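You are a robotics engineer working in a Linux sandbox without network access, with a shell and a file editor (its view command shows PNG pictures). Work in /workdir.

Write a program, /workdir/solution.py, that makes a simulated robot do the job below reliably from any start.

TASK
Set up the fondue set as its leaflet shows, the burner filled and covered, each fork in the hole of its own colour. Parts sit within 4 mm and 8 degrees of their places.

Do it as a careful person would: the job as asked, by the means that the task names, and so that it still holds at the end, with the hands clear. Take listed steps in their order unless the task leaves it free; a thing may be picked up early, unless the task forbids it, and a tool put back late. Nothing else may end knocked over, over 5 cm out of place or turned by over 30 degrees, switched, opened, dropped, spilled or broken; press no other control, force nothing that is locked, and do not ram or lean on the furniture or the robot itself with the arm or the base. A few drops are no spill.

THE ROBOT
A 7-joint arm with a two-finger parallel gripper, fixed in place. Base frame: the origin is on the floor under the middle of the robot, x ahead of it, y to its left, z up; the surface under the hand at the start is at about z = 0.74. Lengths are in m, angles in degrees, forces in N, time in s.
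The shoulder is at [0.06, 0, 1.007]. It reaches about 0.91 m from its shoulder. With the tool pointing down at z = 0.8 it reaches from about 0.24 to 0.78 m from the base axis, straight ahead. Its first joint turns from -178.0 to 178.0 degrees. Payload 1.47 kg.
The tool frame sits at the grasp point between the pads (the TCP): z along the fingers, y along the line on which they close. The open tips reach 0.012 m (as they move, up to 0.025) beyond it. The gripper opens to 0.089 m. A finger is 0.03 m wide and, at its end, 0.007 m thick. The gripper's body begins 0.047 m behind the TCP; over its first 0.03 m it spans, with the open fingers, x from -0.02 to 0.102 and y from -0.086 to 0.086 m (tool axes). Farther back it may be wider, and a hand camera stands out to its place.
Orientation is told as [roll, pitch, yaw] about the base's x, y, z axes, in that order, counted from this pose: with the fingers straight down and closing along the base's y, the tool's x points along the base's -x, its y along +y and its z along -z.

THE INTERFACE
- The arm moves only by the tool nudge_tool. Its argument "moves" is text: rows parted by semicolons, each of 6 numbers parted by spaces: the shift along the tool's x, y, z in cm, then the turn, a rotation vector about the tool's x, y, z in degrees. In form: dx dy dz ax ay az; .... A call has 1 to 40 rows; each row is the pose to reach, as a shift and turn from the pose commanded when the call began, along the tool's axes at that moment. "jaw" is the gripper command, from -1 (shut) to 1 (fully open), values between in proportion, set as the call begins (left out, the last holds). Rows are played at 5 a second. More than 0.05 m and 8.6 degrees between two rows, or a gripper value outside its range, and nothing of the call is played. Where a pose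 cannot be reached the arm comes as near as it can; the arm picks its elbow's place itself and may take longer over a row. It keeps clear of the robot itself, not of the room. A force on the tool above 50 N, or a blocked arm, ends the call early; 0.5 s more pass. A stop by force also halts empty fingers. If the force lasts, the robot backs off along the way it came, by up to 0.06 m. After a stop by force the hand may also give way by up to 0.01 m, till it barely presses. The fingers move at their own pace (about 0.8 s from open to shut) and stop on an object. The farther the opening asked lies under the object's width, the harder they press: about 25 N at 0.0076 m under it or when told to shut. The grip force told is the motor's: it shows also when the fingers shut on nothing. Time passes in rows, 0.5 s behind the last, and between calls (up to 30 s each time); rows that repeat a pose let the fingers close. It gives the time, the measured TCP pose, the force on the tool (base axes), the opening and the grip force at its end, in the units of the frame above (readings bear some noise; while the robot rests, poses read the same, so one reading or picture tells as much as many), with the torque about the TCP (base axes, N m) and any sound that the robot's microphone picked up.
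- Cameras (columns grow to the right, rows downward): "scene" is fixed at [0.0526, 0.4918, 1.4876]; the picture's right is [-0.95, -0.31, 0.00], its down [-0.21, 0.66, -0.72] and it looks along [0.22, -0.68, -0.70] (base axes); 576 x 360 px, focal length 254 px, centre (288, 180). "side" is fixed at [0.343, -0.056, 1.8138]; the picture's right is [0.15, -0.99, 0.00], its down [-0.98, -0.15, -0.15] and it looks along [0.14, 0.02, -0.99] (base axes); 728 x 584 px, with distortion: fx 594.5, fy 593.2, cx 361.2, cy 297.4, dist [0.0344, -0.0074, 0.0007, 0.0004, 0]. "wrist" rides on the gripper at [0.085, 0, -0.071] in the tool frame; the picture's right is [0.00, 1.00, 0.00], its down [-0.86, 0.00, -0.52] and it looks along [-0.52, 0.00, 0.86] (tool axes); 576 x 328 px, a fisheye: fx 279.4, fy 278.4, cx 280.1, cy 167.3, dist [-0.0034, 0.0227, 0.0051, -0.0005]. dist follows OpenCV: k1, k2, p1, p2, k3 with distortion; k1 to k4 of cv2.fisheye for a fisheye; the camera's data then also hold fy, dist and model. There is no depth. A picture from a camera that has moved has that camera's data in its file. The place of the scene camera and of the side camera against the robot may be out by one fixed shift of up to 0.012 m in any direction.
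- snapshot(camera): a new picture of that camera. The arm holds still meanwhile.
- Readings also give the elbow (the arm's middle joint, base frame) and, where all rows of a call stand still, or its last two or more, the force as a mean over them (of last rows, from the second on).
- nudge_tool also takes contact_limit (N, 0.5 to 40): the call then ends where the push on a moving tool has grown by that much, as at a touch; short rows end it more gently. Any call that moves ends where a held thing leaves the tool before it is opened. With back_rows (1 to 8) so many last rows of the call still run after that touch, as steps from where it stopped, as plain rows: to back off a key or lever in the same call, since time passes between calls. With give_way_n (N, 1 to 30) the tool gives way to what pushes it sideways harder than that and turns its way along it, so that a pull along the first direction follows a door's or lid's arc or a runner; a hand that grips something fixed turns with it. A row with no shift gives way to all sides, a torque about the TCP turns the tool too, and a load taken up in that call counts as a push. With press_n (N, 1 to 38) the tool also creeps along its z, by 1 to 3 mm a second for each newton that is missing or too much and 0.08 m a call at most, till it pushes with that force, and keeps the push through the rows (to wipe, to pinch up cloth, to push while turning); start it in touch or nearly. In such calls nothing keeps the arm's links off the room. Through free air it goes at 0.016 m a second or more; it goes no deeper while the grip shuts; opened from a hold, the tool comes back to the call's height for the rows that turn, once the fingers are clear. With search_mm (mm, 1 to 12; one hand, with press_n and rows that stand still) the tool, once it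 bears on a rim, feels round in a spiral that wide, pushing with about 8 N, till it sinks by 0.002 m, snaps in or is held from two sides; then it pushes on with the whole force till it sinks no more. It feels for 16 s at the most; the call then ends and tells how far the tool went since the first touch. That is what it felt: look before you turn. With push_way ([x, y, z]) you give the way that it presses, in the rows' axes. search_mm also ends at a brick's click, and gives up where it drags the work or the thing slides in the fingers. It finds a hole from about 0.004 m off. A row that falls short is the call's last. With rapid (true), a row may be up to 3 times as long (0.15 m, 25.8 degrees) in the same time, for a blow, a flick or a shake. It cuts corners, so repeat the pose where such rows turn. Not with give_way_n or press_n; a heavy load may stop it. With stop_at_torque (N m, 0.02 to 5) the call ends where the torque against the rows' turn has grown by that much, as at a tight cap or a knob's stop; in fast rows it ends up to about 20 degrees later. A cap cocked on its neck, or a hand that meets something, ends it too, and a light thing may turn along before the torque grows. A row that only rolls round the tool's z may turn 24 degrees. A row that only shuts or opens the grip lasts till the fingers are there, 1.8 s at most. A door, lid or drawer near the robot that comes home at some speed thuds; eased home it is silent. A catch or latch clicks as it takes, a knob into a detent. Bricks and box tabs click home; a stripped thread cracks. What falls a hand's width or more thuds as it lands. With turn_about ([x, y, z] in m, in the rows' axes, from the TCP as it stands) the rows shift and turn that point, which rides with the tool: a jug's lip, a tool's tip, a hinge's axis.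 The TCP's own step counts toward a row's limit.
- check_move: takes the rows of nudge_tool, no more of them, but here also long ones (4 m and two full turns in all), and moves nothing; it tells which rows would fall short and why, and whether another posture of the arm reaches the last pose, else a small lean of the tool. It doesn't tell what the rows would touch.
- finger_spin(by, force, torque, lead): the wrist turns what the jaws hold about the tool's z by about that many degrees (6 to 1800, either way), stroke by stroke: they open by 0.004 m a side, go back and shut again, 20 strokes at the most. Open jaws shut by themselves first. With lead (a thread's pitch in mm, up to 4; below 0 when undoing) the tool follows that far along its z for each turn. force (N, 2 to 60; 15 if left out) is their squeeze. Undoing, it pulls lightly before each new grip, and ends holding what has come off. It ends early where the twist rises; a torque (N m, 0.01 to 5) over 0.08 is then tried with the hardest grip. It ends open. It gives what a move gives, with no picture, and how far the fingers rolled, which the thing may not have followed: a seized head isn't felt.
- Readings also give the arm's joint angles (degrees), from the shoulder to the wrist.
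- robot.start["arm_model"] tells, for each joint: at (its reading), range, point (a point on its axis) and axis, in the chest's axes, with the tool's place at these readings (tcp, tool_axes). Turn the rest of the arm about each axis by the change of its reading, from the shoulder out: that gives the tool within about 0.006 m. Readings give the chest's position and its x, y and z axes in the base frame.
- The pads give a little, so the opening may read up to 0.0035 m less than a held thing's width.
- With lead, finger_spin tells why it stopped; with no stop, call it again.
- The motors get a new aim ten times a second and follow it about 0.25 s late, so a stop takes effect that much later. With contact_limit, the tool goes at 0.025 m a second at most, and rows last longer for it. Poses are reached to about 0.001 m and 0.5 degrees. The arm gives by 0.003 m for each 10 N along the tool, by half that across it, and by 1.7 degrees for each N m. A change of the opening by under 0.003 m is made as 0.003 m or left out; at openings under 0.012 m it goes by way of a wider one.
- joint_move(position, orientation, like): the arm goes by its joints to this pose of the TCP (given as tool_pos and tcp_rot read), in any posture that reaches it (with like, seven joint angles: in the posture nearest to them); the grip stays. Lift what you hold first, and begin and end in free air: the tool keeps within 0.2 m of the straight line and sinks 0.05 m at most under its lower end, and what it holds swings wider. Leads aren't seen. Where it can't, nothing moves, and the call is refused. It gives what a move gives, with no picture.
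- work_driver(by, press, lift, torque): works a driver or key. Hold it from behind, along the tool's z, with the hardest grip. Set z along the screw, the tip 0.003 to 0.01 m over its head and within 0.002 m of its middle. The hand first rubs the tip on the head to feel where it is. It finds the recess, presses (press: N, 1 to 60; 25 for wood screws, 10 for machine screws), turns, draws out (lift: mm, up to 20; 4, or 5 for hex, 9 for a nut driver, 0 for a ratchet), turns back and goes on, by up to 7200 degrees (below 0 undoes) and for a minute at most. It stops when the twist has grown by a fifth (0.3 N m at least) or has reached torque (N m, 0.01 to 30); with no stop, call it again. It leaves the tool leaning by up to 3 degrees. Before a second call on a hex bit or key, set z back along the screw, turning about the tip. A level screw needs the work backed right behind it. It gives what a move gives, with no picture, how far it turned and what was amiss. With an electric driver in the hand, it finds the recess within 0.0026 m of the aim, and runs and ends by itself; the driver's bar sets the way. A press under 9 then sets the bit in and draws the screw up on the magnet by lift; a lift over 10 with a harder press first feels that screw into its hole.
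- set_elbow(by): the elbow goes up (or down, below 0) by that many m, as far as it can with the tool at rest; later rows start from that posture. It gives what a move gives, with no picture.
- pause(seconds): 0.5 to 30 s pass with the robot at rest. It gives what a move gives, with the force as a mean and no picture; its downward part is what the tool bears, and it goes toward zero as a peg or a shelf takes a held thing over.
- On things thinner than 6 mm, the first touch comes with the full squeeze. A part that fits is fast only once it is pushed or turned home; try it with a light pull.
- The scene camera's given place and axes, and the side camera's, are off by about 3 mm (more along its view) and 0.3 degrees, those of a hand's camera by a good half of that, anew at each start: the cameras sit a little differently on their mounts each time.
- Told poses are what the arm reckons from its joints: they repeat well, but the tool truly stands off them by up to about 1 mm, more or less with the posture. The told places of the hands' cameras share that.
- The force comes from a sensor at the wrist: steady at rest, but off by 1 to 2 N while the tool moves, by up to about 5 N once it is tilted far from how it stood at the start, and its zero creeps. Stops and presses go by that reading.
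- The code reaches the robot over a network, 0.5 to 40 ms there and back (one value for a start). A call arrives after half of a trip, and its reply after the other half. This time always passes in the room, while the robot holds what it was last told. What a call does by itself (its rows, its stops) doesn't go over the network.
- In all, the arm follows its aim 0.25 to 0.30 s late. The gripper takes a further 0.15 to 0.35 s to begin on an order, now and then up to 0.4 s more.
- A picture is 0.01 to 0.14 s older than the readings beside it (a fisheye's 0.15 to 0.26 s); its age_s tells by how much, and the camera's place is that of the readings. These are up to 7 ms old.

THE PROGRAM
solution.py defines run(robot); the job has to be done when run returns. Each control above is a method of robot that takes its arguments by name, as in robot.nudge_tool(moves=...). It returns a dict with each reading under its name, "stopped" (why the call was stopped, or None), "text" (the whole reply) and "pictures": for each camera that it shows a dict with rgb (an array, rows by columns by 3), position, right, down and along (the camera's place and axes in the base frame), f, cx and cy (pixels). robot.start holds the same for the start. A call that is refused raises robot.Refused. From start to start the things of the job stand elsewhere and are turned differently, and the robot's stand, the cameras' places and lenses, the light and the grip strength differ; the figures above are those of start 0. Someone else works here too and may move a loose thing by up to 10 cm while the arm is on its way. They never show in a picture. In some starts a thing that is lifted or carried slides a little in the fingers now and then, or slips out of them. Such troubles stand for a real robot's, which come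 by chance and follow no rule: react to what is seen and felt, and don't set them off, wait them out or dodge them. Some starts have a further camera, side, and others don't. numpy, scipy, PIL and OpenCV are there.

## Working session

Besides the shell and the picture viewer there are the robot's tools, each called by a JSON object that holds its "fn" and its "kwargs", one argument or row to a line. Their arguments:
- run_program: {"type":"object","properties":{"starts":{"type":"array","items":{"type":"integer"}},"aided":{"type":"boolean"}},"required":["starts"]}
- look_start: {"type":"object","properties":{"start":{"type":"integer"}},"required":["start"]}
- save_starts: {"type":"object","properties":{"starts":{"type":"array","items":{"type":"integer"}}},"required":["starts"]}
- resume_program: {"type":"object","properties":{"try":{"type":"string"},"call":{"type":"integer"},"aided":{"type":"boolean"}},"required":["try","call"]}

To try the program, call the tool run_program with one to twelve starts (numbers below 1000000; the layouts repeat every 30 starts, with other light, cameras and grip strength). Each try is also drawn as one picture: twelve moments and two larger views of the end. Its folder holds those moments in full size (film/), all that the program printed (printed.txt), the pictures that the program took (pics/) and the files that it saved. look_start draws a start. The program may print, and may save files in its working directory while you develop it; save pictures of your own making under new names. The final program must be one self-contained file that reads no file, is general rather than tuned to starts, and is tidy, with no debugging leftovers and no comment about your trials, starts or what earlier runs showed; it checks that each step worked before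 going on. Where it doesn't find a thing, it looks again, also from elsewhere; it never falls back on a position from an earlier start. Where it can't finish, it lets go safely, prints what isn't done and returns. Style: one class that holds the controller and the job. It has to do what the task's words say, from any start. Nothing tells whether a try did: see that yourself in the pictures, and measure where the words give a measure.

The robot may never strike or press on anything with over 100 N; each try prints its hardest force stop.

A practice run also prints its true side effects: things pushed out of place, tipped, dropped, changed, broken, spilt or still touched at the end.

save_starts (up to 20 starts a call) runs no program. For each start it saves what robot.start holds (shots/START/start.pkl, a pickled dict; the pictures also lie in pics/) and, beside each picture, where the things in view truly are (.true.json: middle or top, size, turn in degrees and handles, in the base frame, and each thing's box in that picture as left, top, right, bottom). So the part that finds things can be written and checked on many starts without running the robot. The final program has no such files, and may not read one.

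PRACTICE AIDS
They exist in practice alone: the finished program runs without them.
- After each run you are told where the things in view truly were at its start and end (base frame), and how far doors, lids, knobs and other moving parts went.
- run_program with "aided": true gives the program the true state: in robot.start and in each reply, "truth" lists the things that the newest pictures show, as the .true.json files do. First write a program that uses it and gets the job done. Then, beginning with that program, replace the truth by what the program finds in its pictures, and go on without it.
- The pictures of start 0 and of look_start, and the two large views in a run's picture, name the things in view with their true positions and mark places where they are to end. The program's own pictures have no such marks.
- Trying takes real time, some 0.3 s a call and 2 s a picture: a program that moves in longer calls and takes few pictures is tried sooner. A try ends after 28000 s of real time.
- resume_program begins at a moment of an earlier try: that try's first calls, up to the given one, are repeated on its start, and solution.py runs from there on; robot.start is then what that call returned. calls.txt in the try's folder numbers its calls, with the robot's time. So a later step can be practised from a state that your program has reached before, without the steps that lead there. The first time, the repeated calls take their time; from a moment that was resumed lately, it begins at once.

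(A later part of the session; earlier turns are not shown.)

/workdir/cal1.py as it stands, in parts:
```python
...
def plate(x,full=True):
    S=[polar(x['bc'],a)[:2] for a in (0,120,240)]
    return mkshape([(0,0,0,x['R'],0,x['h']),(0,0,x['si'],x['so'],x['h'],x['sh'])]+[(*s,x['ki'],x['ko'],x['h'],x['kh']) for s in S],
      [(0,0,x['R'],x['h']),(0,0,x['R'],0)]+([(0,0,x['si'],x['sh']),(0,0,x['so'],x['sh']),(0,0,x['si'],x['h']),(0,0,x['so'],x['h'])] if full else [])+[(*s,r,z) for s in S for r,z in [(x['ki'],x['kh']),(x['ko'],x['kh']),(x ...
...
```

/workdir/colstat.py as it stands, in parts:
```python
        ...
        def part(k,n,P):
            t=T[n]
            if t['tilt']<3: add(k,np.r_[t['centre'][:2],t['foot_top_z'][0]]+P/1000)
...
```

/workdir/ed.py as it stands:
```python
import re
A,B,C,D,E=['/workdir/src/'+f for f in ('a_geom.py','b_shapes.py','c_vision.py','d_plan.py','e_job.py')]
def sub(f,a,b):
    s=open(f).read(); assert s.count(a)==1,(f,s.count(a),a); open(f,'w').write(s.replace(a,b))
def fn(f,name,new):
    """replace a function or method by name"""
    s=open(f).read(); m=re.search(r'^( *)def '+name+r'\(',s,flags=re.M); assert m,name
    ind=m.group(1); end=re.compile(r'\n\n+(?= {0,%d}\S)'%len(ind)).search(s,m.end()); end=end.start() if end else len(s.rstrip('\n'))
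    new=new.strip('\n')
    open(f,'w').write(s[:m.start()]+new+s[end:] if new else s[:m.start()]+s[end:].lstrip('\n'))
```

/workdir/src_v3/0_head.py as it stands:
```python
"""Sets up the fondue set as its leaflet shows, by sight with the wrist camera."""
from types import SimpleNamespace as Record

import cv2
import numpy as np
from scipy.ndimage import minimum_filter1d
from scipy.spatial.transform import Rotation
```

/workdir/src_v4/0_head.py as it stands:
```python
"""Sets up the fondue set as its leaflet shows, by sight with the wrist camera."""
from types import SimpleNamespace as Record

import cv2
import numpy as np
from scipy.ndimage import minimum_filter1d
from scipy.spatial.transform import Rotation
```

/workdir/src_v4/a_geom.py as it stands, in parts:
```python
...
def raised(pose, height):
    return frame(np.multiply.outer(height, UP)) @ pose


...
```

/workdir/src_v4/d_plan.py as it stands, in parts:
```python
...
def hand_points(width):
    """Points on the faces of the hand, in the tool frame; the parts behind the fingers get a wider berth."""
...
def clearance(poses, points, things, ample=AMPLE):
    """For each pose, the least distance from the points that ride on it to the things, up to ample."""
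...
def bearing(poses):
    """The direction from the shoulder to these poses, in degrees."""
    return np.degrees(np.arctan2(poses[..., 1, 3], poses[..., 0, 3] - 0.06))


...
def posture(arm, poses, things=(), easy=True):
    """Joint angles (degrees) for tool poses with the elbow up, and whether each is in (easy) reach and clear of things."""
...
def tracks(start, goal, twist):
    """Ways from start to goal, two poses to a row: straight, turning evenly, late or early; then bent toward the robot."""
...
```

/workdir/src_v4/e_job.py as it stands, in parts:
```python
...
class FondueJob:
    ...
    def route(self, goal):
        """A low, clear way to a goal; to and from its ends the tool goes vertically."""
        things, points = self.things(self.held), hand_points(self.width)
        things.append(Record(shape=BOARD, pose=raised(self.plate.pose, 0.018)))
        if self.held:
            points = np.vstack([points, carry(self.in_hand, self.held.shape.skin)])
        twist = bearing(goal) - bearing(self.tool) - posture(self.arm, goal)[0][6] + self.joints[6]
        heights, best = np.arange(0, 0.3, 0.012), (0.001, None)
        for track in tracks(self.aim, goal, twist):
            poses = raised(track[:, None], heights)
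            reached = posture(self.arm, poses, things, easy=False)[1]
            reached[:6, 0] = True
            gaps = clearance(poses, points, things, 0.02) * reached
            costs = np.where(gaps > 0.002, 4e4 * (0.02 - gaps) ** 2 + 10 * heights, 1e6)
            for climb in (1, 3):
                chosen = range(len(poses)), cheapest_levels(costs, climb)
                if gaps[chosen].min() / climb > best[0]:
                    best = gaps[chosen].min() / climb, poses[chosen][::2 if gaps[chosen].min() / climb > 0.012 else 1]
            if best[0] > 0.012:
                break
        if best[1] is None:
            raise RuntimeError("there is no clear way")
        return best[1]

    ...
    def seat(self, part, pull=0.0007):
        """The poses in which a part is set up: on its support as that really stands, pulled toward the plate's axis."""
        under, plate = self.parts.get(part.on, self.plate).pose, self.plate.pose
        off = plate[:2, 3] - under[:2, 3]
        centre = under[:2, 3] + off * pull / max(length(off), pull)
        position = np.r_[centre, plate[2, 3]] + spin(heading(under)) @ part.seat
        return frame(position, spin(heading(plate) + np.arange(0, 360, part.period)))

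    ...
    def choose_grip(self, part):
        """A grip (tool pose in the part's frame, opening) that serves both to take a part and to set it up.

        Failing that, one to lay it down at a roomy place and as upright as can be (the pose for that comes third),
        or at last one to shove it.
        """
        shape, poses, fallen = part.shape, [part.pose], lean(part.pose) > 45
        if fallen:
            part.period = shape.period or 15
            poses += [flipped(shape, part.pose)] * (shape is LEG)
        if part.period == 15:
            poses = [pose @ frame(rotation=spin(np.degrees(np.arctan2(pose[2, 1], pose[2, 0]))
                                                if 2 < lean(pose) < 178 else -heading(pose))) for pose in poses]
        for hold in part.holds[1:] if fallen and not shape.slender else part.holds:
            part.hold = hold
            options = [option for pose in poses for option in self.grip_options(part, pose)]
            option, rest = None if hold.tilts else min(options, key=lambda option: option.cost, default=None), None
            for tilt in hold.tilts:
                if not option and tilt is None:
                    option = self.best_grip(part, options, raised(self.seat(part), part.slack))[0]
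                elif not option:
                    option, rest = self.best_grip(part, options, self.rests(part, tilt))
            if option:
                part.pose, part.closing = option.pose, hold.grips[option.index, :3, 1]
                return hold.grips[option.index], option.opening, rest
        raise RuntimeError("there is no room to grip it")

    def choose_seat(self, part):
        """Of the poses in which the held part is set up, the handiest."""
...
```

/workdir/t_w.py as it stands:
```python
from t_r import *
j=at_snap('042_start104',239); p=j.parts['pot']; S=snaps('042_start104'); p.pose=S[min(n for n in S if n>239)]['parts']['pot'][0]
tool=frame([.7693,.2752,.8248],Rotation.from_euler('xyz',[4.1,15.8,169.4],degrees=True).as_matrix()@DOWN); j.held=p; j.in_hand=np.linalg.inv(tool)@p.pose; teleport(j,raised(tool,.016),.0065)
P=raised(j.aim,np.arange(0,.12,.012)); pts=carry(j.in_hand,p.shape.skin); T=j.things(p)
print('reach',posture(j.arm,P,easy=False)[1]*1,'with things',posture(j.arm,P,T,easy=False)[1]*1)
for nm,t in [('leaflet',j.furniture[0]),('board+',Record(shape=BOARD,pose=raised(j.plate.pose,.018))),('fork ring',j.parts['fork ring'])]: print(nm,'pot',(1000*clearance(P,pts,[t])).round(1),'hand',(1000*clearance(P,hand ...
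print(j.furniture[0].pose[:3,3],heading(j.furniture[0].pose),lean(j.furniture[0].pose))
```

```bash
cd /workdir; export OMP_NUM_THREADS=1; cat t_r.py | head -60; python t_w.py; cat t_plan.py
```

```text
from dbg import *
from t_plan import world,teleport
def at_snap(r,n):
    S=snaps(r); s=S[n]; j=world(int(rundir(r).split('start')[1])%30); j.plate.pose=s['plate']
    for f,p in zip(j.furniture,s['furniture']): f.pose=p
    for k,(p,sure,placed) in s['parts'].items(): q=j.parts[k]; q.pose,q.sure,q.placed=p,sure,placed
    teleport(j,s['tool'],s['width']); return j
if __name__=='__main__':
    j=at_snap('020_start13',660); print(j.joints); j.joints[6]=66
    p=j.parts['red fork']; g,o=j.choose_grip(p); goal=raised(p.pose@g,.11); j.width=o
    print(posture(j.arm,goal))
    twist = bearing(goal) - bearing(j.tool) - posture(j.arm, goal)[0][6] + j.joints[6]; print(twist)
    for e in (1,2,.5):
        P=between(j.aim,goal,.025,twist,e); J,f=posture(j.arm,P,j.things(),easy=False); print(np.c_[J,f].round(0)[::2] if e==1 else f*1)
reach [1 1 1 0 0 0 0 0 0 0] with things [1 1 1 0 0 0 0 0 0 0]
leaflet pot [30. 30. 30. 30. 30. 30. 30. 30. 30. 30.] hand [30. 30. 30. 30. 30. 30. 30. 30. 30. 30.]
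board+ pot [-1.6  9.1 20.  30.  30.  30.  30.  30.  30.  30. ] hand [30. 30. 30. 30. 30. 30. 30. 30. 30. 30.]
fork ring pot [30. 30. 30. 30. 30. 30. 30. 30. 30. 30.] hand [30. 30. 30. 30. 30. 30. 30. 30. 30. 30.]
[ 0.7923 -0.0091  0.7461] 1.6714482332818423 30.217254308084122
from lib import *
MAP={'burner cup':'burner cup','fuel gel':'fuel gel insert','collar':'brass burner collar','snuffer':'snuffer','pot ring':'iron pot ring','pot':'fondue pot','fork ring':'fork ring'}
def world(s,rng=None):
    st=pickle.load(open(f'shots/{s}/start.pkl','rb')); j=FondueJob(Record(start=st,Refused=KeyError)); T=truth(s); y0=T['red fondue fork']['centre'][1]+0.18
    j.plate.pose=frame([.55,y0,.752]); j.ground+=[Record(shape=BOARD,pose=j.plate.pose),Record(shape=TABLE,pose=raised(j.plate.pose,-.012))]
    j.furniture=[Record(shape=LEAFLET,pose=frame([.795,y0,.745],spin(30,[0,1,0]))),Record(shape=RACK,pose=frame([.705,y0-.18,.756])),Record(shape=HOLDER,pose=frame([.48,y0+.215,.755]))]
    for n,p in j.parts.items():
        p.sure=True
        if n.startswith('leg'): p.pose=frame([.48,y0+.115+.05*int(n[-1]),.755]); continue
        t=T[MAP.get(n) or n.replace(' fork',' fondue fork')]; c=np.array(t['centre'])
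        if n=='pot ring': c[0]-=0.01
        R=spin(t['yaw']+90.)
        if t['tilt']>2:
            d=inside(j.plate.pose,c); out=np.array([max(0,d[0]-0.2)-max(0,-0.1-d[0]),max(0,d[1]-0.345),0]); out/=length(out)
            R=spin(float(t['tilt']),np.cross(UP,out))@R
            p.pose=frame(c-R[:,2]*p.shape.height/2,R)
        else: p.pose=frame([c[0],c[1],t['foot_top_z'][0]],R)
    return j
def teleport(j,tool,width):
    j.tool=j.aim=tool; j.width=width; j.joints=posture(j.arm,tool)[0]
    if j.held: j.held.pose=tool@j.in_hand
if __name__=='__main__':
  for s in map(int,sys.argv[1:]):
    j=world(s); teleport(j,j.viewpoint(j.on_board(.13,-.26,.008),.34,100,15),.089); out=[]; t0=time.time()
    for n,p in j.parts.items():
        try:
            g,o,rest=j.choose_grip(p); assert rest is None,n; tool=p.pose@g
            gap=clearance(tool,hand_points(o),j.things(p,*j.ground)); txt='%s %d/%d/%d'%(n[:4],lean(g@frame(rotation=DOWN)),o*1000,gap*1000)
            j.width=o; high=raised(tool,np.array([0.11,0.08,0.05])); j.route(high[posture(j.arm,high,easy=False)[1].argmax()])
            j.held=p; j.in_hand=np.linalg.inv(g); teleport(j,raised(tool,0.016),p.hold.width)
            c=j.choose_seat(p); goal=raised(c,p.depth+0.017)@g; r=j.route(goal)
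            txt+=' h%d'%(1000*((r@j.in_hand)[:,2,3].max()-.752))
            teleport(j,raised(goal,0.05),p.hold.openings[-1]); j.held=None; p.pose=c; p.placed=True
            out.append(txt)
        except RuntimeError as e:
            out.append('**%s %s**'%(n,e)); j.held=None; p.pose=j.seat(p)[0]
    print(s,'%.0fs'%(time.time()-t0),' | '.join(out),flush=True)
```

```bash
cd /workdir; export OMP_NUM_THREADS=1; cat >> t_w.py <<'E'
goal=raised(j.choose_seat(p),p.depth+0.017)@np.linalg.inv(j.in_hand)
things, points = j.things(j.held), np.vstack([hand_points(j.width),pts]); things.append(Record(shape=BOARD, pose=raised(j.plate.pose, 0.018)))
twist = bearing(goal) - bearing(j.tool) - posture(j.arm, goal)[0][6] + j.joints[6]; print('twist',twist,goal[:3,3],j.joints.round(),posture(j.arm,goal)[0].round())
heights=np.arange(0,.3,.012)
for track in list(tracks(j.aim,goal,twist))[::2]:
    poses = raised(track[:, None], heights); reached = posture(j.arm, poses, things, easy=False)[1]; gaps=clearance(poses,points,things,.02)
    for k in range(0,len(track),2): print(''.join('.' if not r else '#' if g<=.002 else 'o' for r,g in zip(reached[k],gaps[k])))
    print()
try: print(len(j.route(goal)))
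except RuntimeError as e: print(e)
E
python t_w.py | tail -n +6; grep -n "pot" runs/042_start104/printed.txt
```

```text
twist -40.49906570436555 [ 0.5198 -0.0352  0.9523] [ 25.  66.   0.  38. -14.  65.  40.] [ -1. -15.   0. 144. -33.  27.  55.]
#oo......................
#oooooooooo..............
oooooooooooooooo.........
oooooooooooooooooooo.....
ooooooooooooooooooooooo..
ooooooooooooooooooooooooo
ooooooooooooooooooooooooo
ooooooooooooooooooooooooo
ooooooooooooooooooooooooo
ooooooooooooooooooooooooo
ooooooooooooooooooooooooo
ooooooooooooooooooooooooo
#oooooooooooooooooooooooo
#oooooooooooooooooooooooo
#oooooooooooooooooooooooo
ooooooooooooooooooooooooo
ooooooooooooooooooooooooo
ooooooooooooooooooooooooo

#oo......................
#ooooooooooo.............
ooooooooooooooooo........
ooooooooooooooooooooo....
oooooooooooooooooooooooo.
ooooooooooooooooooooooooo
ooooooooooooooooooooooooo
ooooooooooooooooooooooooo
ooooooooooooooooooooooooo
ooooooooooooooooooooooooo
ooooooooooooooooooooooooo
ooooooooooooooooooooooooo
#oooooooooooooooooooooooo
#oooooooooooooooooooooooo
#oooooooooooooooooooooooo
ooooooooooooooooooooooooo
ooooooooooooooooooooooooo
ooooooooooooooooooooooooo

#oo......................
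#ooooooooooo.............
#oooooooooooooooo........
#oooooooooooooooooooo....
#ooooooooooooooooooooooo.
ooooooooooooooooooooooooo
ooooooooooooooooooooooooo
ooooooooooooooooooooooooo
ooooooooooooooooooooooooo
ooooooooooooooooooooooooo
ooooooooooooooooooooooooo
ooooooooooooooooooooooooo
ooooooooooooooooooooooooo
ooooooooooooooooooooooooo
ooooooooooooooooooooooooo
ooooooooooooooooooooooooo
ooooooooooooooooooooooooo
###oooooooooooooooooooooo
###oooooooooooooooooooooo
##ooooooooooooooooooooooo
#oooooooooooooooooooooooo
ooooooooooooooooooooooooo
ooooooooooooooooooooooooo

18
1:pot: there is no clear way
2:pot: while putting it back, there is no clear way
```

```bash
cd /workdir; export OMP_NUM_THREADS=1; ls runs/042_start104 | head; grep -n "" runs/042_start104/calls.txt | sed -n 232,262p | cut -c1-260
```

```text
calls.txt
events.txt
film
film.png
pics
printed.txt
snaps.pkl
solution.py
232:232 392.9 s nudge_tool
233:233 392.9 s snapshot
234:234 397.9 s nudge_tool
235:235 398.9 s nudge_tool
236:236 398.9 s snapshot
237:237 400.7 s nudge_tool
238:238 401.9 s nudge_tool
239:239 401.9 s snapshot
240:240 403.6 s nudge_tool
241:241 412.0 s nudge_tool
242:242 413.8 s nudge_tool
243:243 415.1 s nudge_tool
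244:244 421.2 s nudge_tool
245:245 422.8 s nudge_tool
246:246 424.6 s nudge_tool
247:247 425.7 s nudge_tool
248:248 427.1 s nudge_tool
249:249 428.8 s nudge_tool
250:250 429.8 s nudge_tool
251:251 429.8 s snapshot
252:252 443.8 s nudge_tool
253:253 448.2 s nudge_tool
254:254 449.2 s nudge_tool
255:255 449.2 s snapshot
256:256 454.9 s nudge_tool
257:257 459.3 s nudge_tool
258:258 460.3 s nudge_tool
259:259 460.3 s snapshot
260:260 466.6 s nudge_tool
261:261 467.6 s nudge_tool
262:262 467.6 s snapshot
```

```bash
cd /workdir; export OMP_NUM_THREADS=1; head -c 600 runs/042_start104/events.txt; wc -l runs/042_start104/events.txt; grep -n "^24[0-9] " runs/042_start104/events.txt | cut -c1-300; grep -n "no clear" -B8 -A8 runs/042_start104/events.txt | cut -c1-250 | head -50
```

```text
survey  ...
   #1 t4 joint 1  [ 553.8   38.1 1104.2] [ -2.   20.  179.4] w88.9 F [-0.2 -0.1 -0.3] J3 -1 J7 4 
   #2 t5 nudge 2  [ 553.8   38.1 1104.1] [ -2.   20.1 179.6] w88.9 F [ 0.  -0.2 -0.2] J3 -1 J7 4 
   #3 snap
   #4 t7 nudge 7  [504.   10.5 964.5] [  -0.5   19.8 -179.9] w88.9 F [-0.3  0.1  0.1] J3 -2 J7 2 
   #5 t8 nudge 2  [503.9  10.5 964.5] [  -0.4   19.8 -179.8] w88.9 F [ 0.   0.  -0.2] J3 -2 J7 2 
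   #6 snap
   #7 t12 nudge 15  [554.2  -3.5 950.3] [ 0.1  0.3 89.7] w88.9 F [0.3 0.  0.2] J3 5 J7 91 
   #8 t13 nudge 2  [554.2  -3.4 950.6] [ 0.1  0.4 89.9] w88.9 F [0.1 0.1 0.2] J3 5 535 runs/042_start104/events.txt
411-   #240 t404 nudge 1  [769.9 278.6 870.3] [  4.   15.8 169.4] w25.8 F [ 0.   0.8 -0.1] J3 -1 J7 39 
412-   #241 t412 nudge 39 {'contact_limit': 4} [769.3 275.2 824.8] [  4.1  15.8 169.4] w25.8 F [0.2 0.7 0.2] J3 -6 J7 39 
413- feel  left 1.8  0.0s
414-pick pot ...
415-   #242 t414 nudge 3 {'jaw': -1.0} [769.6 275.5 824.6] [  4.3  15.4 169.4] w6.5 F [ 0.   2.4 -0.2] J3 -6 J7 39 
416-   #243 t415 nudge 3  [769.1 275.3 840.6] [  4.8  15.7 169.9] w6.5 F [-0.3  0.5 -7.1] J3 -6 J7 38 
417- pick pot [773.6 327.4 798.9] l15 h18 ERR [-1.4 -1.6 14.9] tilt 16 yaw -72   0.0s
418-place pot ...
419: place !! there is no clear way []
420-recover pot ...
421-place pot ...
422: place !! there is no clear way []
423-   #244 t421 nudge 39 {'contact_limit': 4} [769.5 274.7 824.7] [  3.9  15.6 169.7] w6.5 F [ 0.2  0.9 -4.8] J3 -6 J7 39 stopped in row 20: the force on the tool changed by as much as was asked; the commanded pose now lies on the row's line, as far
424- feel  left 23.8  0.0s
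425-let_go  ...
426-   #245 t423 nudge 3 {'jaw': -0.631} [770.3 275.1 824.7] [  4.1  15.5 169.6] w16.0 F [ 0.   0.5 -0.6] J3 -6 J7 38 
427-   #246 t425 nudge 6  [769.6 275.4 871.4] [  4.1  15.5 169.7] w16.0 F [-0.1  0.9 -0.9] J3 -6 J7 37 
428- let_go    0.0s
429-   #247 t426 nudge 3 {'jaw': -0.631} [769.6 275.5 871.4] [  4.1  15.5 169.6] w16.0 F [ 0.   0.7 -0.5] J3 -6 J7 37 
430-   #248 t427 nudge 6  [767.1 274.1 895.7] [  4.1  15.5 169.6] w16.0 F [ 0.   0.6 -0.4] J3 -7 J7 36 
```

```bash
cd /workdir; export OMP_NUM_THREADS=1; python - <<'E'
from ed import *
sub(E,"reached[:6, 0] = True","reached[:6, :3] = True")
sub(E,"raised(self.seat(part), part.slack))[0]","raised(self.seat(part), part.slack - 0.002))[0]")
E
awk 'length>125{print FILENAME": "FNR": "length}' src/*.py; cat build.sh; cat lib.py | head -20
(python t_plan.py $(seq 0 14) > /tmp/p1.txt 2>&1 &) ; python t_plan.py $(seq 15 29) > /tmp/p2.txt 2>&1; sleep 15; cat /tmp/p1.txt /tmp/p2.txt | cut -c1-110; grep -c '\*\*' /tmp/p1.txt /tmp/p2.txt
```

```text
src/d_plan.py: 103: 129
src/d_plan.py: 222: 126
src/e_job.py: 337: 130
src/e_job.py: 433: 131
src/e_job.py: 534: 126
#!/bin/sh
cd /workdir; cat src/0_head.py src/a_geom.py src/b_shapes.py src/c_vision.py src/d_plan.py src/e_job.py > solution.py; python3 -c "import ast;ast.parse(open('solution.py').read())"; wc -l solution.py
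import glob as _g, json, pickle, os, sys, time
for _f in sorted(_g.glob('/workdir/src/*.py')): exec(compile(open(_f).read(),_f,'exec'))
import glob, geo
np.set_printoptions(precision=4,suppress=True,linewidth=170)
CAM=frame([0.085,0,-0.071],Rotation.from_matrix(np.array([[0,1,0],[-0.8554,0,-0.5180],[-0.5180,0,0.8554]]).T).as_matrix())
def load_view(p,width=0.089,mount=np.eye(4)):
    pic=geo.load(p)
    told=frame(pic['position'],Rotation.from_matrix(np.array([pic['right'],pic['down'],pic['along']]).T).as_matrix())
    v=make_view(pic,told@np.linalg.inv(CAM),width,frame(CAM[:3,3]@CAM[:3,:3])@mount); v.rgb=pic['rgb']; v.name=os.path.basename(p)[:3]; return v
def truth(s):
    T={}
    for f in glob.glob(f'/workdir/shots/{s%30}/pics/*.true.json'):
        for t in json.load(open(f))['things']:
            n=t['name']
            if n=='iron leg': n+='%.2f'%t['centre'][1]
            T.setdefault(n,t)
    return T
def overlay(v,items,k=2,gain=1.2,box=None,others=(),spots=False,skin=False):
    im=cv2.resize((255*(v.rgb[:,:,::-1]/255.)**(1/gain)).astype(np.uint8),None,fx=k,fy=k,interpolation=cv2.INTER_CUBIC)
    al=[]
0 22s burn 0/69/24 h50 | fuel 0/61/17 h72 | coll 0/77/18 h134 | snuf 0/35/30 h80 | leg  0/36/13 h57 | leg  0/3
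1 21s burn 0/69/8 h49 | fuel 9/61/18 h164 | coll 0/77/30 h67 | snuf 0/35/16 h80 | leg  0/36/13 h57 | leg  0/36
2 20s burn 0/69/14 h50 | fuel 0/61/30 h63 | coll 9/77/19 h88 | snuf 0/35/29 h82 | leg  0/36/13 h57 | leg  0/36
3 20s burn 20/69/6 h88 | fuel 0/61/30 h63 | coll 0/77/7 h92 | snuf 0/35/23 h82 | leg  0/36/13 h57 | leg  0/36/
4 22s burn 0/69/11 h79 | fuel 0/61/30 h63 | coll 0/77/20 h86 | snuf 0/35/12 h80 | leg  0/36/13 h57 | leg  0/36
5 22s burn 0/69/30 h50 | fuel 10/61/7 h153 | coll 9/77/30 h68 | snuf 0/35/12 h80 | leg  0/36/13 h57 | leg  0/3
6 22s burn 0/69/30 h50 | fuel 0/61/30 h63 | coll 0/77/10 h71 | snuf 0/35/13 h80 | leg  0/36/13 h57 | leg  0/36
7 20s burn 0/69/30 h50 | fuel 0/61/17 h155 | coll 0/77/18 h73 | snuf 0/35/30 h80 | leg  0/36/13 h57 | leg  0/3
8 21s burn 0/69/21 h140 | fuel 0/61/30 h63 | coll 0/77/11 h71 | snuf 9/35/13 h164 | leg  0/36/13 h57 | leg  0/
9 22s burn 0/69/30 h73 | fuel 0/61/14 h74 | coll 0/77/30 h73 | snuf 0/35/21 h161 | leg  0/36/13 h57 | leg  0/3
10 22s burn 9/69/16 h150 | fuel 0/61/15 h64 | coll 0/77/12 h71 | snuf 0/35/30 h80 | leg  0/36/13 h57 | leg  0/
11 22s burn 9/69/13 h163 | fuel 0/61/30 h70 | coll 0/77/30 h67 | snuf 0/35/30 h80 | leg  0/36/13 h57 | leg  0/
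12 22s burn 0/69/15 h86 | fuel 0/61/16 h71 | coll 0/77/17 h77 | snuf 9/35/13 h87 | leg  0/36/13 h57 | leg  0/3
13 20s burn 0/69/23 h91 | fuel 0/61/19 h63 | coll 42/67/3 h160 | snuf 0/35/30 h80 | leg  0/36/13 h57 | leg  0/
14 22s burn 0/69/13 h48 | fuel 0/61/30 h63 | coll 0/77/16 h71 | snuf 0/35/18 h101 | leg  0/36/13 h57 | leg  0/
15 21s burn 0/69/30 h50 | fuel 0/61/30 h63 | coll 0/77/19 h160 | snuf 0/35/9 h80 | leg  0/36/13 h57 | leg  0/3
16 22s burn 0/69/30 h50 | fuel 0/61/13 h86 | coll 0/77/30 h69 | snuf 0/35/20 h161 | leg  0/36/13 h57 | leg  0/
17 19s burn 9/69/30 h55 | fuel 9/61/13 h87 | coll 0/77/15 h71 | snuf 0/35/14 h111 | leg  0/36/13 h57 | leg  0/
18 20s burn 9/69/10 h90 | fuel 0/61/30 h74 | coll 0/77/30 h73 | snuf 0/35/15 h159 | leg  0/36/13 h57 | leg  0/
19 22s burn 0/69/25 h91 | fuel 0/61/16 h63 | coll 0/77/11 h71 | snuf 0/35/30 h80 | leg  0/36/13 h57 | leg  0/3
20 21s burn 9/69/6 h164 | fuel 0/61/25 h74 | coll 0/77/12 h73 | snuf 0/35/13 h147 | leg  0/36/13 h57 | leg  0/
21 20s burn 0/69/11 h91 | fuel 9/61/8 h164 | coll 0/77/18 h73 | snuf 9/35/30 h81 | leg  0/36/13 h57 | leg  0/3
22 20s burn 0/69/9 h162 | fuel 0/61/16 h74 | coll 0/77/8 h88 | snuf 0/35/30 h82 | leg  0/36/13 h57 | leg  0/36
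23 20s burn 0/69/12 h91 | fuel 0/61/30 h63 | coll 0/77/11 h88 | snuf 29/25/5 h161 | leg  0/36/13 h57 | leg  0/
24 21s burn 0/69/16 h114 | fuel 0/61/17 h63 | coll 0/77/30 h69 | snuf 9/35/8 h162 | leg  0/36/13 h57 | leg  0/
25 20s burn 0/69/30 h54 | fuel 0/61/12 h63 | coll 42/67/8 h164 | snuf 0/35/11 h82 | leg  0/36/13 h57 | leg  0/
26 22s burn 0/69/30 h50 | fuel 9/61/17 h87 | coll 0/77/16 h157 | snuf 0/35/30 h80 | leg  0/36/13 h57 | leg  0/
27 22s burn 0/69/30 h50 | fuel 0/61/30 h63 | coll 0/77/7 h76 | snuf 0/35/19 h110 | leg  0/36/13 h57 | leg  0/3
28 21s burn 0/69/10 h46 | fuel 0/61/30 h74 | coll 0/77/11 h67 | snuf 0/35/5 h162 | leg  0/36/13 h57 | leg  0/3
29 23s burn 20/69/21 h163 | fuel 0/61/29 h63 | coll 0/77/15 h84 | snuf 0/35/30 h80 | leg  0/36/13 h57 | leg  0
/tmp/p1.txt:0
/tmp/p2.txt:0
```

```bash
cd /workdir; cat src/0_head.py src/a_geom.py src/b_shapes.py
```

```text
"""Sets up the fondue set as its leaflet shows, by sight with the wrist camera."""
from types import SimpleNamespace as Record

import cv2
import numpy as np
from scipy.ndimage import minimum_filter1d
from scipy.spatial.transform import Rotation

# ---------------------------------------------------------------- geometry

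UP = np.array([0.0, 0.0, 1.0])
DOWN = np.diag([-1.0, 1.0, -1.0])


def turn(vector):
    """Rotation matrix of a rotation vector in radians, or of a stack of them."""
    return Rotation.from_rotvec(vector).as_matrix()


def turn_vector(rotation):
    return Rotation.from_matrix(rotation).as_rotvec()


def spin(degrees, axis=UP):
    return turn(np.radians(degrees)[..., None] * np.array(axis))


def frame(position=(0, 0, 0), rotation=np.eye(3)):
    """A 4 x 4 pose, or a stack of them."""
    pose = np.zeros(np.broadcast_shapes(np.shape(position)[:-1], np.shape(rotation)[:-2]) + (4, 4))
    pose[..., :3, :3], pose[..., :3, 3], pose[..., 3, 3] = rotation, position, 1
    return pose


def raised(pose, height):
    return frame(np.multiply.outer(height, UP)) @ pose


def stepped(pose, step, pivot):
    """A pose shifted by step[:3] and turned by step[3:] about a pivot, all in its parent frame."""
    return frame(pivot + step[..., :3], turn(step[..., 3:])) @ frame(-pivot) @ pose


def carry(pose, points):
    """Points of a pose's frame, told in its parent frame."""
    return points @ np.swapaxes(pose[..., :3, :3], -1, -2) + pose[..., None, :3, 3]


def middle(shape, pose, scale=1.0):
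    """Where a thing's middle is; with another scale, a point lower or higher on its axis."""
    return pose[..., :3, 3] + pose[..., :3, 2] * float(scale * shape.height / 2)


def flipped(shape, pose):
    """A thing's pose with its ends swapped."""
    return pose @ frame(UP * shape.height, DOWN)


def toward(shape, pose, view):
    """A round thing's pose, spun so that its x axis points to the camera; any other thing's pose as it is."""
    if shape.period:
        return pose
    z = pose[..., :3, 2]
    y = np.cross(z, view.camera[:3, 3] - pose[..., :3, 3])
    y /= length(y)[..., None] + 1e-9
    return frame(pose[..., :3, 3], np.stack([np.cross(y, z), y, z], -1))


def inside(pose, points):
    """Points of the parent frame, told in the pose's frame."""
    return (points - pose[:3, 3]) @ pose[:3, :3]


def heading(pose):
    """The turn of a pose about the vertical, in degrees, apart from its lean."""
    return np.degrees(np.arctan2(pose[..., 1, 0] - pose[..., 0, 1], pose[..., 0, 0] + pose[..., 1, 1]))


def lean(pose):
    """Angle in degrees between a pose's z axis and the vertical."""
    return np.degrees(np.arccos(np.clip(pose[..., 2, 2], -1, 1)))


def on_side(pose):
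    return abs(lean(pose) - 90) < 35


def wrap(degrees, period=360):
    return (degrees + period / 2) % period - period / 2


def polar(radius, degrees, z=0.0):
    a = np.radians(degrees)
    return np.stack(np.broadcast_arrays(radius * np.cos(a), radius * np.sin(a), z), -1)


def grid(*axes):
    return np.stack(np.meshgrid(*axes, indexing="ij"), -1).reshape(-1, len(axes))


def length(vectors):
    return np.sqrt((vectors * vectors).sum(-1))


# ---------------------------------------------------------------- the things

# Ranges of log(red / green), log(blue / green) and log(brightness against the board's wood).
TINTS = {
    "iron": ((0.03, 0.22), (-0.28, -0.02), (-3.0, -0.55)),
    "black": ((-0.04, 0.14), (-0.15, 0.04), (-3.0, -0.8)),
    "steel": ((-0.05, 0.08), (-0.10, 0.05), (-0.9, 1.0)),
    "white": ((-0.03, 0.09), (-0.14, 0.01), (-0.45, 1.0)),
    "cream": ((0.03, 0.11), (-0.25, -0.11), (-0.8, 0.6)),
    "brass": ((0.05, 0.50), (-1.80, -0.64), (-1.7, 1.0)),
    "brown": ((0.33, 0.68), (-0.70, -0.15), (-1.6, -0.28)),
    "gel": ((-0.90, -0.14), (0.12, 0.50), (-1.6, 0.7)),
    "bare": ((-0.05, 0.60), (-1.00, 0.00), (-3.0, 1.0)),
    "red": ((0.60, 2.00), (-0.60, 0.05), (-1.6, 0.7)),
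    "yellow": ((0.05, 0.32), (-2.20, -0.70), (-1.0, 0.7)),
    "green": ((-1.50, -0.30), (-1.10, -0.25), (-1.6, 0.7)),
    "blue": ((-0.70, -0.08), (0.28, 1.00), (-1.6, 0.7)),
    "purple": ((0.18, 0.90), (0.28, 1.10), (-1.6, 0.7)),
}
SHINY = ("steel", "brass", "white")
CELL = 0.002
COLOURS = ["red", "yellow", "green", "blue", "white", "purple"]

# Sizes of the things are in mm, from the middle of a thing's foot.
AXIS = np.zeros((1, 3))
SOCKETS = polar(70.1, np.arange(3) * 120)
HOLES = polar(39.2, np.arange(6) * 60 - 90)


def at(centres, *rows):
    return [(x, y, *row) for x, y, _ in centres for row in rows]


def hoop(radius, z, count=12):
    return polar(radius, (np.arange(count) + 0.5) * 360 / count, z)


def rod(low, high, count=4):
    return np.outer(np.linspace(low, high, count), UP)


def facing(points, normals):
    """Spots that show only from the side to which their normals point."""
    return np.hstack(np.broadcast_arrays(points, normals))


def circles(centres, *rows):
    """Edge points and their directions, for rows of (radius, z)."""
    edges = []
    for x, y, radius, z in at(centres, *rows):
        angles = np.linspace(0, 360, int(np.clip(3 * radius, 20, 100)), endpoint=False)
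        edges += list(np.hstack([polar(radius, angles, z) + [x, y, 0], polar(1, angles + 90)]))
    return edges


def lines(*corners, count=10):
    """Edge points and their directions along a chain of corners."""
    corners = np.array(corners, float)
    return [np.r_[a + t * (b - a), (b - a) / length(b - a)]
            for a, b in zip(corners, corners[1:]) for t in np.linspace(0.12, 0.88, count)]


def make_shape(tubes=(), boxes=(), rims=(), edges=(), soles=(), walls=(), paint=(), period=0, holed=False,
               fixed=False):
    """The model of a thing, in m.

    Its solid is made of tubes (x, y, inner, outer, low, high) and boxes (two corners). Its outline is
    made of rims (edges seen from anywhere above), further edges, soles (edges seen only from below) and
    round walls (x, y, radius, low, high). Paint lists (tint, spots that show it, spots beside the thing
    that don't). Period is the turn after which it looks the same, 0 for a round thing. Slender things
    may stand in a holed one; a fixed one never moves.
    """
    def in_metres(rows):
        return np.reshape([[*row, 0, 0, 0][:6] for row in rows], (-1, 6)) / [1000, 1000, 1000, 1, 1, 1]

    spots = [(point, tint, own) for tint, *sets in paint
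             for points, own in zip(sets, (1, 0)) for point in points]
    flanks = [edge for x, y, radius, low, high in walls[:1] for side in (-1, 1)
              for edge in lines((x, y + side * radius, low), (x, y + side * radius, high))]
    shape = Record(tubes=np.reshape(tubes, (-1, 6)) / 1000, boxes=np.reshape(boxes, (-1, 2, 3)) / 1000,
                   walls=np.reshape(walls, (-1, 5)) / 1000, edges=in_metres([*rims, *edges]), soles=in_metres(soles),
                   rims=in_metres(rims[::len(rims) // 30 + 1]), period=period, holed=holed, fixed=fixed,
                   tints=np.float32([TINTS[s[1]] for s in spots]), own=np.float32([s[2] for s in spots]),
                   shiny=np.float32([s[1] in SHINY for s in spots]))
    shape.spots, shape.normals = np.hsplit(np.float32(in_metres([s[0] for s in spots])), 2)
    shape.flanks = np.vstack([shape.rims[::4], in_metres(flanks)])
    shape.skin = skin(shape)
    shape.height = shape.skin[:, 2].max()
    shape.slender = bool(shape.height > 8 * length(shape.skin[:, :2]).max())
    shape.balance = UP * np.average(shape.skin[:, 2], weights=length(shape.skin[:, :2]) ** 2)
    shape.radius = length(shape.skin - UP * shape.height / 2).max()
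    return shape


def skin(shape):
    """Points spread over a shape's outer faces."""
    points = [grid(*box.T) for box in shape.boxes]
    for x, y, _, outer, low, high in shape.tubes:
        count = int(np.clip(outer * 700, 8, 36))
        points += [hoop(outer, z, count) + [x, y, 0] for z in np.linspace(low, high, int((high - low) / 0.014) + 2)]
    return np.vstack(points)


def distance(thing, points, filled=False):
    """How far points lie outside a thing's solid; filled counts its hollows as solid."""
    local = inside(thing.pose.astype(points.dtype), points)
    nearest = np.full(points.shape[:-1], np.inf, points.dtype)
    for x, y, inner, outer, low, high in thing.shape.tubes.tolist():
        r, z = np.sqrt((local[..., 0] - x) ** 2 + (local[..., 1] - y) ** 2), local[..., 2]
        across = np.maximum(r - outer, inner - r) if inner and not filled else r - outer
        along = np.maximum(z - high, low - z)
        nearest = np.minimum(nearest, np.where((across > 0) & (along > 0), np.sqrt(across ** 2 + along ** 2),
                                               np.maximum(across, along)))
    for low, high in thing.shape.boxes.astype(points.dtype):
        out = np.maximum(low - local, local - high)
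        nearest = np.minimum(nearest, length(np.maximum(out, 0)) + np.minimum(out.max(-1), 0))
    return nearest


def relief(things, low, high):
    """The highest solid point of these things within a box, for each cell of its floor."""
    heights = np.full(np.int32((high - low)[:2] / CELL) + 1, low[2], np.float32)
    for thing in things:
        corners = carry(thing.pose, thing.shape.skin)
        first, last = np.maximum(corners.min(0), low), np.minimum(corners.max(0), high)
        points = np.float32(grid(*(np.arange(b, a, -0.002) for a, b in zip(first, last))))
        points = points[distance(thing, points) < 0.0005]
        np.maximum.at(heights, tuple(np.int32((points - low)[:, :2] / CELL - 1e-3).T), points[:, 2])
    return heights


def resting(shape, leans, things, low, high, stride):
    """Poses of a thing at rest on others within a box: at every stride-th cell, those that no nearby lean lets sink."""
    border = int(length(shape.skin - shape.balance).max() / CELL) + 2
    heights = relief(things, low - [border * CELL, border * CELL, 0], high + [border * CELL, border * CELL, 0])
    heights[heights > high[2] - 1e-4] = 9
    rows, columns = (np.arange(border, size - border, stride) for size in heights.shape)
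    spots, poses = low[:2] + (grid(rows, columns) - border + 0.5) * CELL, []
    ways, angles = np.transpose([(way, angle) for angle in leans for way in np.linspace(
        0, 360, int(np.ceil(30 * np.sin(np.radians(angle)) ** 0.6 - 0.1)) or 1, endpoint=False)])
    tilts = spin(ways) @ spin(angles, [0, 1, 0]) @ spin(-ways * bool(shape.period))
    for rotations in tilts @ spin(np.arange(0, shape.period or 1, 15))[:, None]:
        levels = np.zeros((len(tilts), len(rows), len(columns)), np.float32)
        for level, points in zip(levels, np.float32((shape.skin - shape.balance) @ rotations.transpose(0, 2, 1))):
            for (i, j), z in zip(np.int32(np.round(points[:, :2] / CELL)) + border, points[:, 2]):
                np.maximum(level, heights[i::stride, j::stride][:len(rows), :len(columns)] - z, out=level)
        levels = levels.reshape(len(tilts), -1)
        for level, rotation in zip(levels, rotations):
            steady = (level < levels[rotations[:, :, 2] @ rotation[:, 2] > 0.96].min(0) + 0.0005) & (level < 2)
            poses.append(np.float32(frame(np.c_[spots, level][steady], rotation) @ frame(-shape.balance)))
    return np.concatenate(poses)


def fork_shape(colour):
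    return make_shape(
        tubes=at(AXIS, (0, 1.5, 0, 56), (0, 4.3, 56, 68.3), (0, 7, 68.3, 128.5), (0, 5.3, 128.5, 130.8)),
        rims=circles(AXIS, (5.3, 130.8)), edges=circles(AXIS, (7, 107.5), (7, 68.3)),
        walls=at(AXIS, (7, 69, 128), (1.5, 24, 52)),
        paint=[(colour, np.vstack([rod(112, 128), hoop(3.5, 129, 4)]), hoop(15, 126, 4)), ("brown", rod(71, 92))])


PLATE = make_shape(
    tubes=at(AXIS, (0, 91, 0, 9.3), (26.2, 29.5, 9.3, 13.5)) + at(SOCKETS, (5.5, 11, 9.3, 21)),
    rims=circles(AXIS, (91, 9.3)) + circles(SOCKETS, (5.5, 21), (11, 21)),
    edges=circles(AXIS, (91, 0)) + circles(SOCKETS, (11, 9.3)),
    paint=[("iron", np.vstack([hoop(45, 9, 6), hoop(83, 9)]), hoop(100, 0))], period=120, fixed=True)
CUP = make_shape(
    tubes=at(AXIS, (22.5, 25, 0, 24.4), (0, 23, 0, 3.7)),
    rims=circles(AXIS, (24.4, 24.4), (22.5, 24.4)), edges=circles(AXIS, (22.5, 3.7), (25, 0)),
    soles=circles(AXIS, (24.9, -0.1), (25, 24)), walls=at(AXIS, (25, 1, 23.5)),
    paint=[("steel", np.vstack([hoop(9, 12, 6), hoop(17, 15, 6)]), hoop(36, 12, 6))])
GEL = make_shape(
    tubes=at(AXIS, (0, 20.5, 0, 30.3)),
    rims=circles(AXIS, (19.3, 30.5)), edges=circles(AXIS, (20.5, 25), (20.5, 4.9)),
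    soles=circles(AXIS, (20.3, -0.1)), walls=at(AXIS, (20.5, 2, 29)),
    paint=[("gel", facing(np.vstack([hoop(7, 30, 4), hoop(15, 30, 8)]), UP), hoop(28, 30, 6)),
           ("gel", facing(hoop(20.5, 15), hoop(1, 0))), ("bare", facing(hoop(11, 0, 5), -UP))])
COLLAR = make_shape(
    tubes=at(AXIS, (26, 28.5, 0, 25.3), (16.4, 28.5, 21, 25.3)),
    rims=circles(AXIS, (27.3, 25.5), (16.9, 25.5)), edges=circles(AXIS, (28.5, 0), (16.2, 22)),
    soles=circles(AXIS, (25.8, 0), (28.5, 24)), walls=at(AXIS, (28.5, 1, 24)),
    paint=[("brass", np.vstack([hoop(20, 24, 8), hoop(25, 22, 8)]), hoop(40, 12, 6))])
SNUFFER = make_shape(
    tubes=at(AXIS, (0, 15, 0, 4), (0, 22.1, 4, 7.5), (0, 7.6, 7.5, 24)),
    rims=circles(AXIS, (22.1, 7.5), (6.6, 24)), edges=circles(AXIS, (7.4, 8)),
    soles=circles(AXIS, (22.1, 4), (15, 0)), walls=at(AXIS, (7.6, 9, 22)),
    paint=[("black", facing(np.vstack([rod(12, 22), hoop(4, 18, 4)]), UP)), ("steel", hoop(17.5, 7.5, 10)),
           ("steel", facing(hoop(8, 0, 6), -UP))])
LEG = make_shape(
    tubes=at(AXIS, (0, 2.8, 0, 100.4), (0, 4.7, 2.8, 97.6), (0, 8.35, 10.3, 90.1)),
    rims=circles(AXIS, (8.35, 90.1), (2.8, 100.4)), edges=circles(AXIS, (8.35, 10.3), (2.8, 0)),
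    walls=at(AXIS, (8.35, 10.3, 90.1), (4.7, 91, 97.6), (4.7, 2.8, 9.4)),
    paint=[("iron", np.vstack([rod(20, 96, 8), hoop(5, 84, 4)]), hoop(18, 88, 4))])
RING = make_shape(
    tubes=at(AXIS, (46.2, 61.5, 0, 11.6)) + at(SOCKETS, (6.7, 11.25, 0, 11.9)),
    rims=circles(AXIS, (47, 11.6), (61.3, 11.6)) + circles(SOCKETS, (6.7, 11.9), (11.25, 11.9)),
    edges=circles(AXIS, (47, 0), (61.3, 0)) + circles(SOCKETS, (11.25, 0)),
    paint=[("iron", np.vstack([hoop(54, 8), *(hoop(9, 9, 3) + socket for socket in SOCKETS)]),
            np.vstack([hoop(34, 6, 6), hoop(74, 6, 6)]))], period=120)
POT = make_shape(
    tubes=at(AXIS, (0, 45, 0, 7.5), (0, 57, 7.5, 10.5), (53.3, 57.5, 7.5, 67.5)),
    boxes=[((-15, 56, 50), (15, 75, 55)), ((-15, -75, 50), (15, -56, 55))],
    rims=circles(AXIS, (56.3, 67.5)) + [edge for s in (1, -1) for edge in lines(
        (-14.8, 58 * s, 55), (-14.8, 75 * s, 55), (14.8, 75 * s, 55), (14.8, 58 * s, 55))],
    edges=circles(AXIS, (56.6, 7.9), (53.5, 10.3)), walls=at(AXIS, (57.5, 10, 64)),
    paint=[("cream", np.vstack([hoop(25, 66, 4), hoop(48, 66)]), hoop(66, 66, 6)),
           ("red", grid([-11, 11], [-70, -64, 64, 70], [54]), grid([-20, 20], [-69, 69], [54]))], period=180)
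FORK_RING = make_shape(
    tubes=at(AXIS, (48, 52, 0, 7), (15.8, 60, 7, 9.3), (15.8, 18.8, 9.3, 27)) + at(HOLES, (5.2, 8.8, 9.3, 20.6)),
    rims=circles(AXIS, (60.1, 9.3), (15.8, 27), (19.2, 27)) + circles(HOLES, (8.8, 20.6)),
    edges=circles(AXIS, (15.8, 7.4)) + circles(HOLES, (5.2, 20.6)),
    soles=circles(AXIS, (60.1, 6.9), (15.7, 6.9), (51.5, -0.1)),
    paint=[*((colour, facing(hoop(7, 19.5, 3) + hole, UP)) for colour, hole in zip(COLOURS, HOLES)),
           ("steel", hoop(54, 9, 6)), ("steel", facing(hoop(27, 7, 6), -UP), facing(hoop(9, 7, 4), -UP))], period=360)
LEAFLET = make_shape(
    boxes=[((0, -210, 0), (40, 210, 300))],
    rims=lines((0, 210, 200), (0, 210, 0), (0, -210, 0), (0, -210, 200), count=20),
    paint=[("white", grid([0], np.linspace(-203, 203, 8), [7]), grid([0], np.linspace(-150, 150, 4), [-14])),
           ("white", grid([0], [-203, 203], [50, 100, 150]), grid([0], [-222, 222], [30, 80]))], period=360)
BOARD = make_shape(boxes=[((-105, -360, -12), (215, 360, 0))], fixed=True)
RACK = make_shape(boxes=[((-45, -70, -4), (45, 70, 64))], holed=True)
HOLDER = make_shape(boxes=[((-17, -72, -3), (17, 72, 12))], holed=True)
TABLE = make_shape(boxes=[((-2000, -2000, -300), (2000, 2000, 0))], fixed=True)
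```

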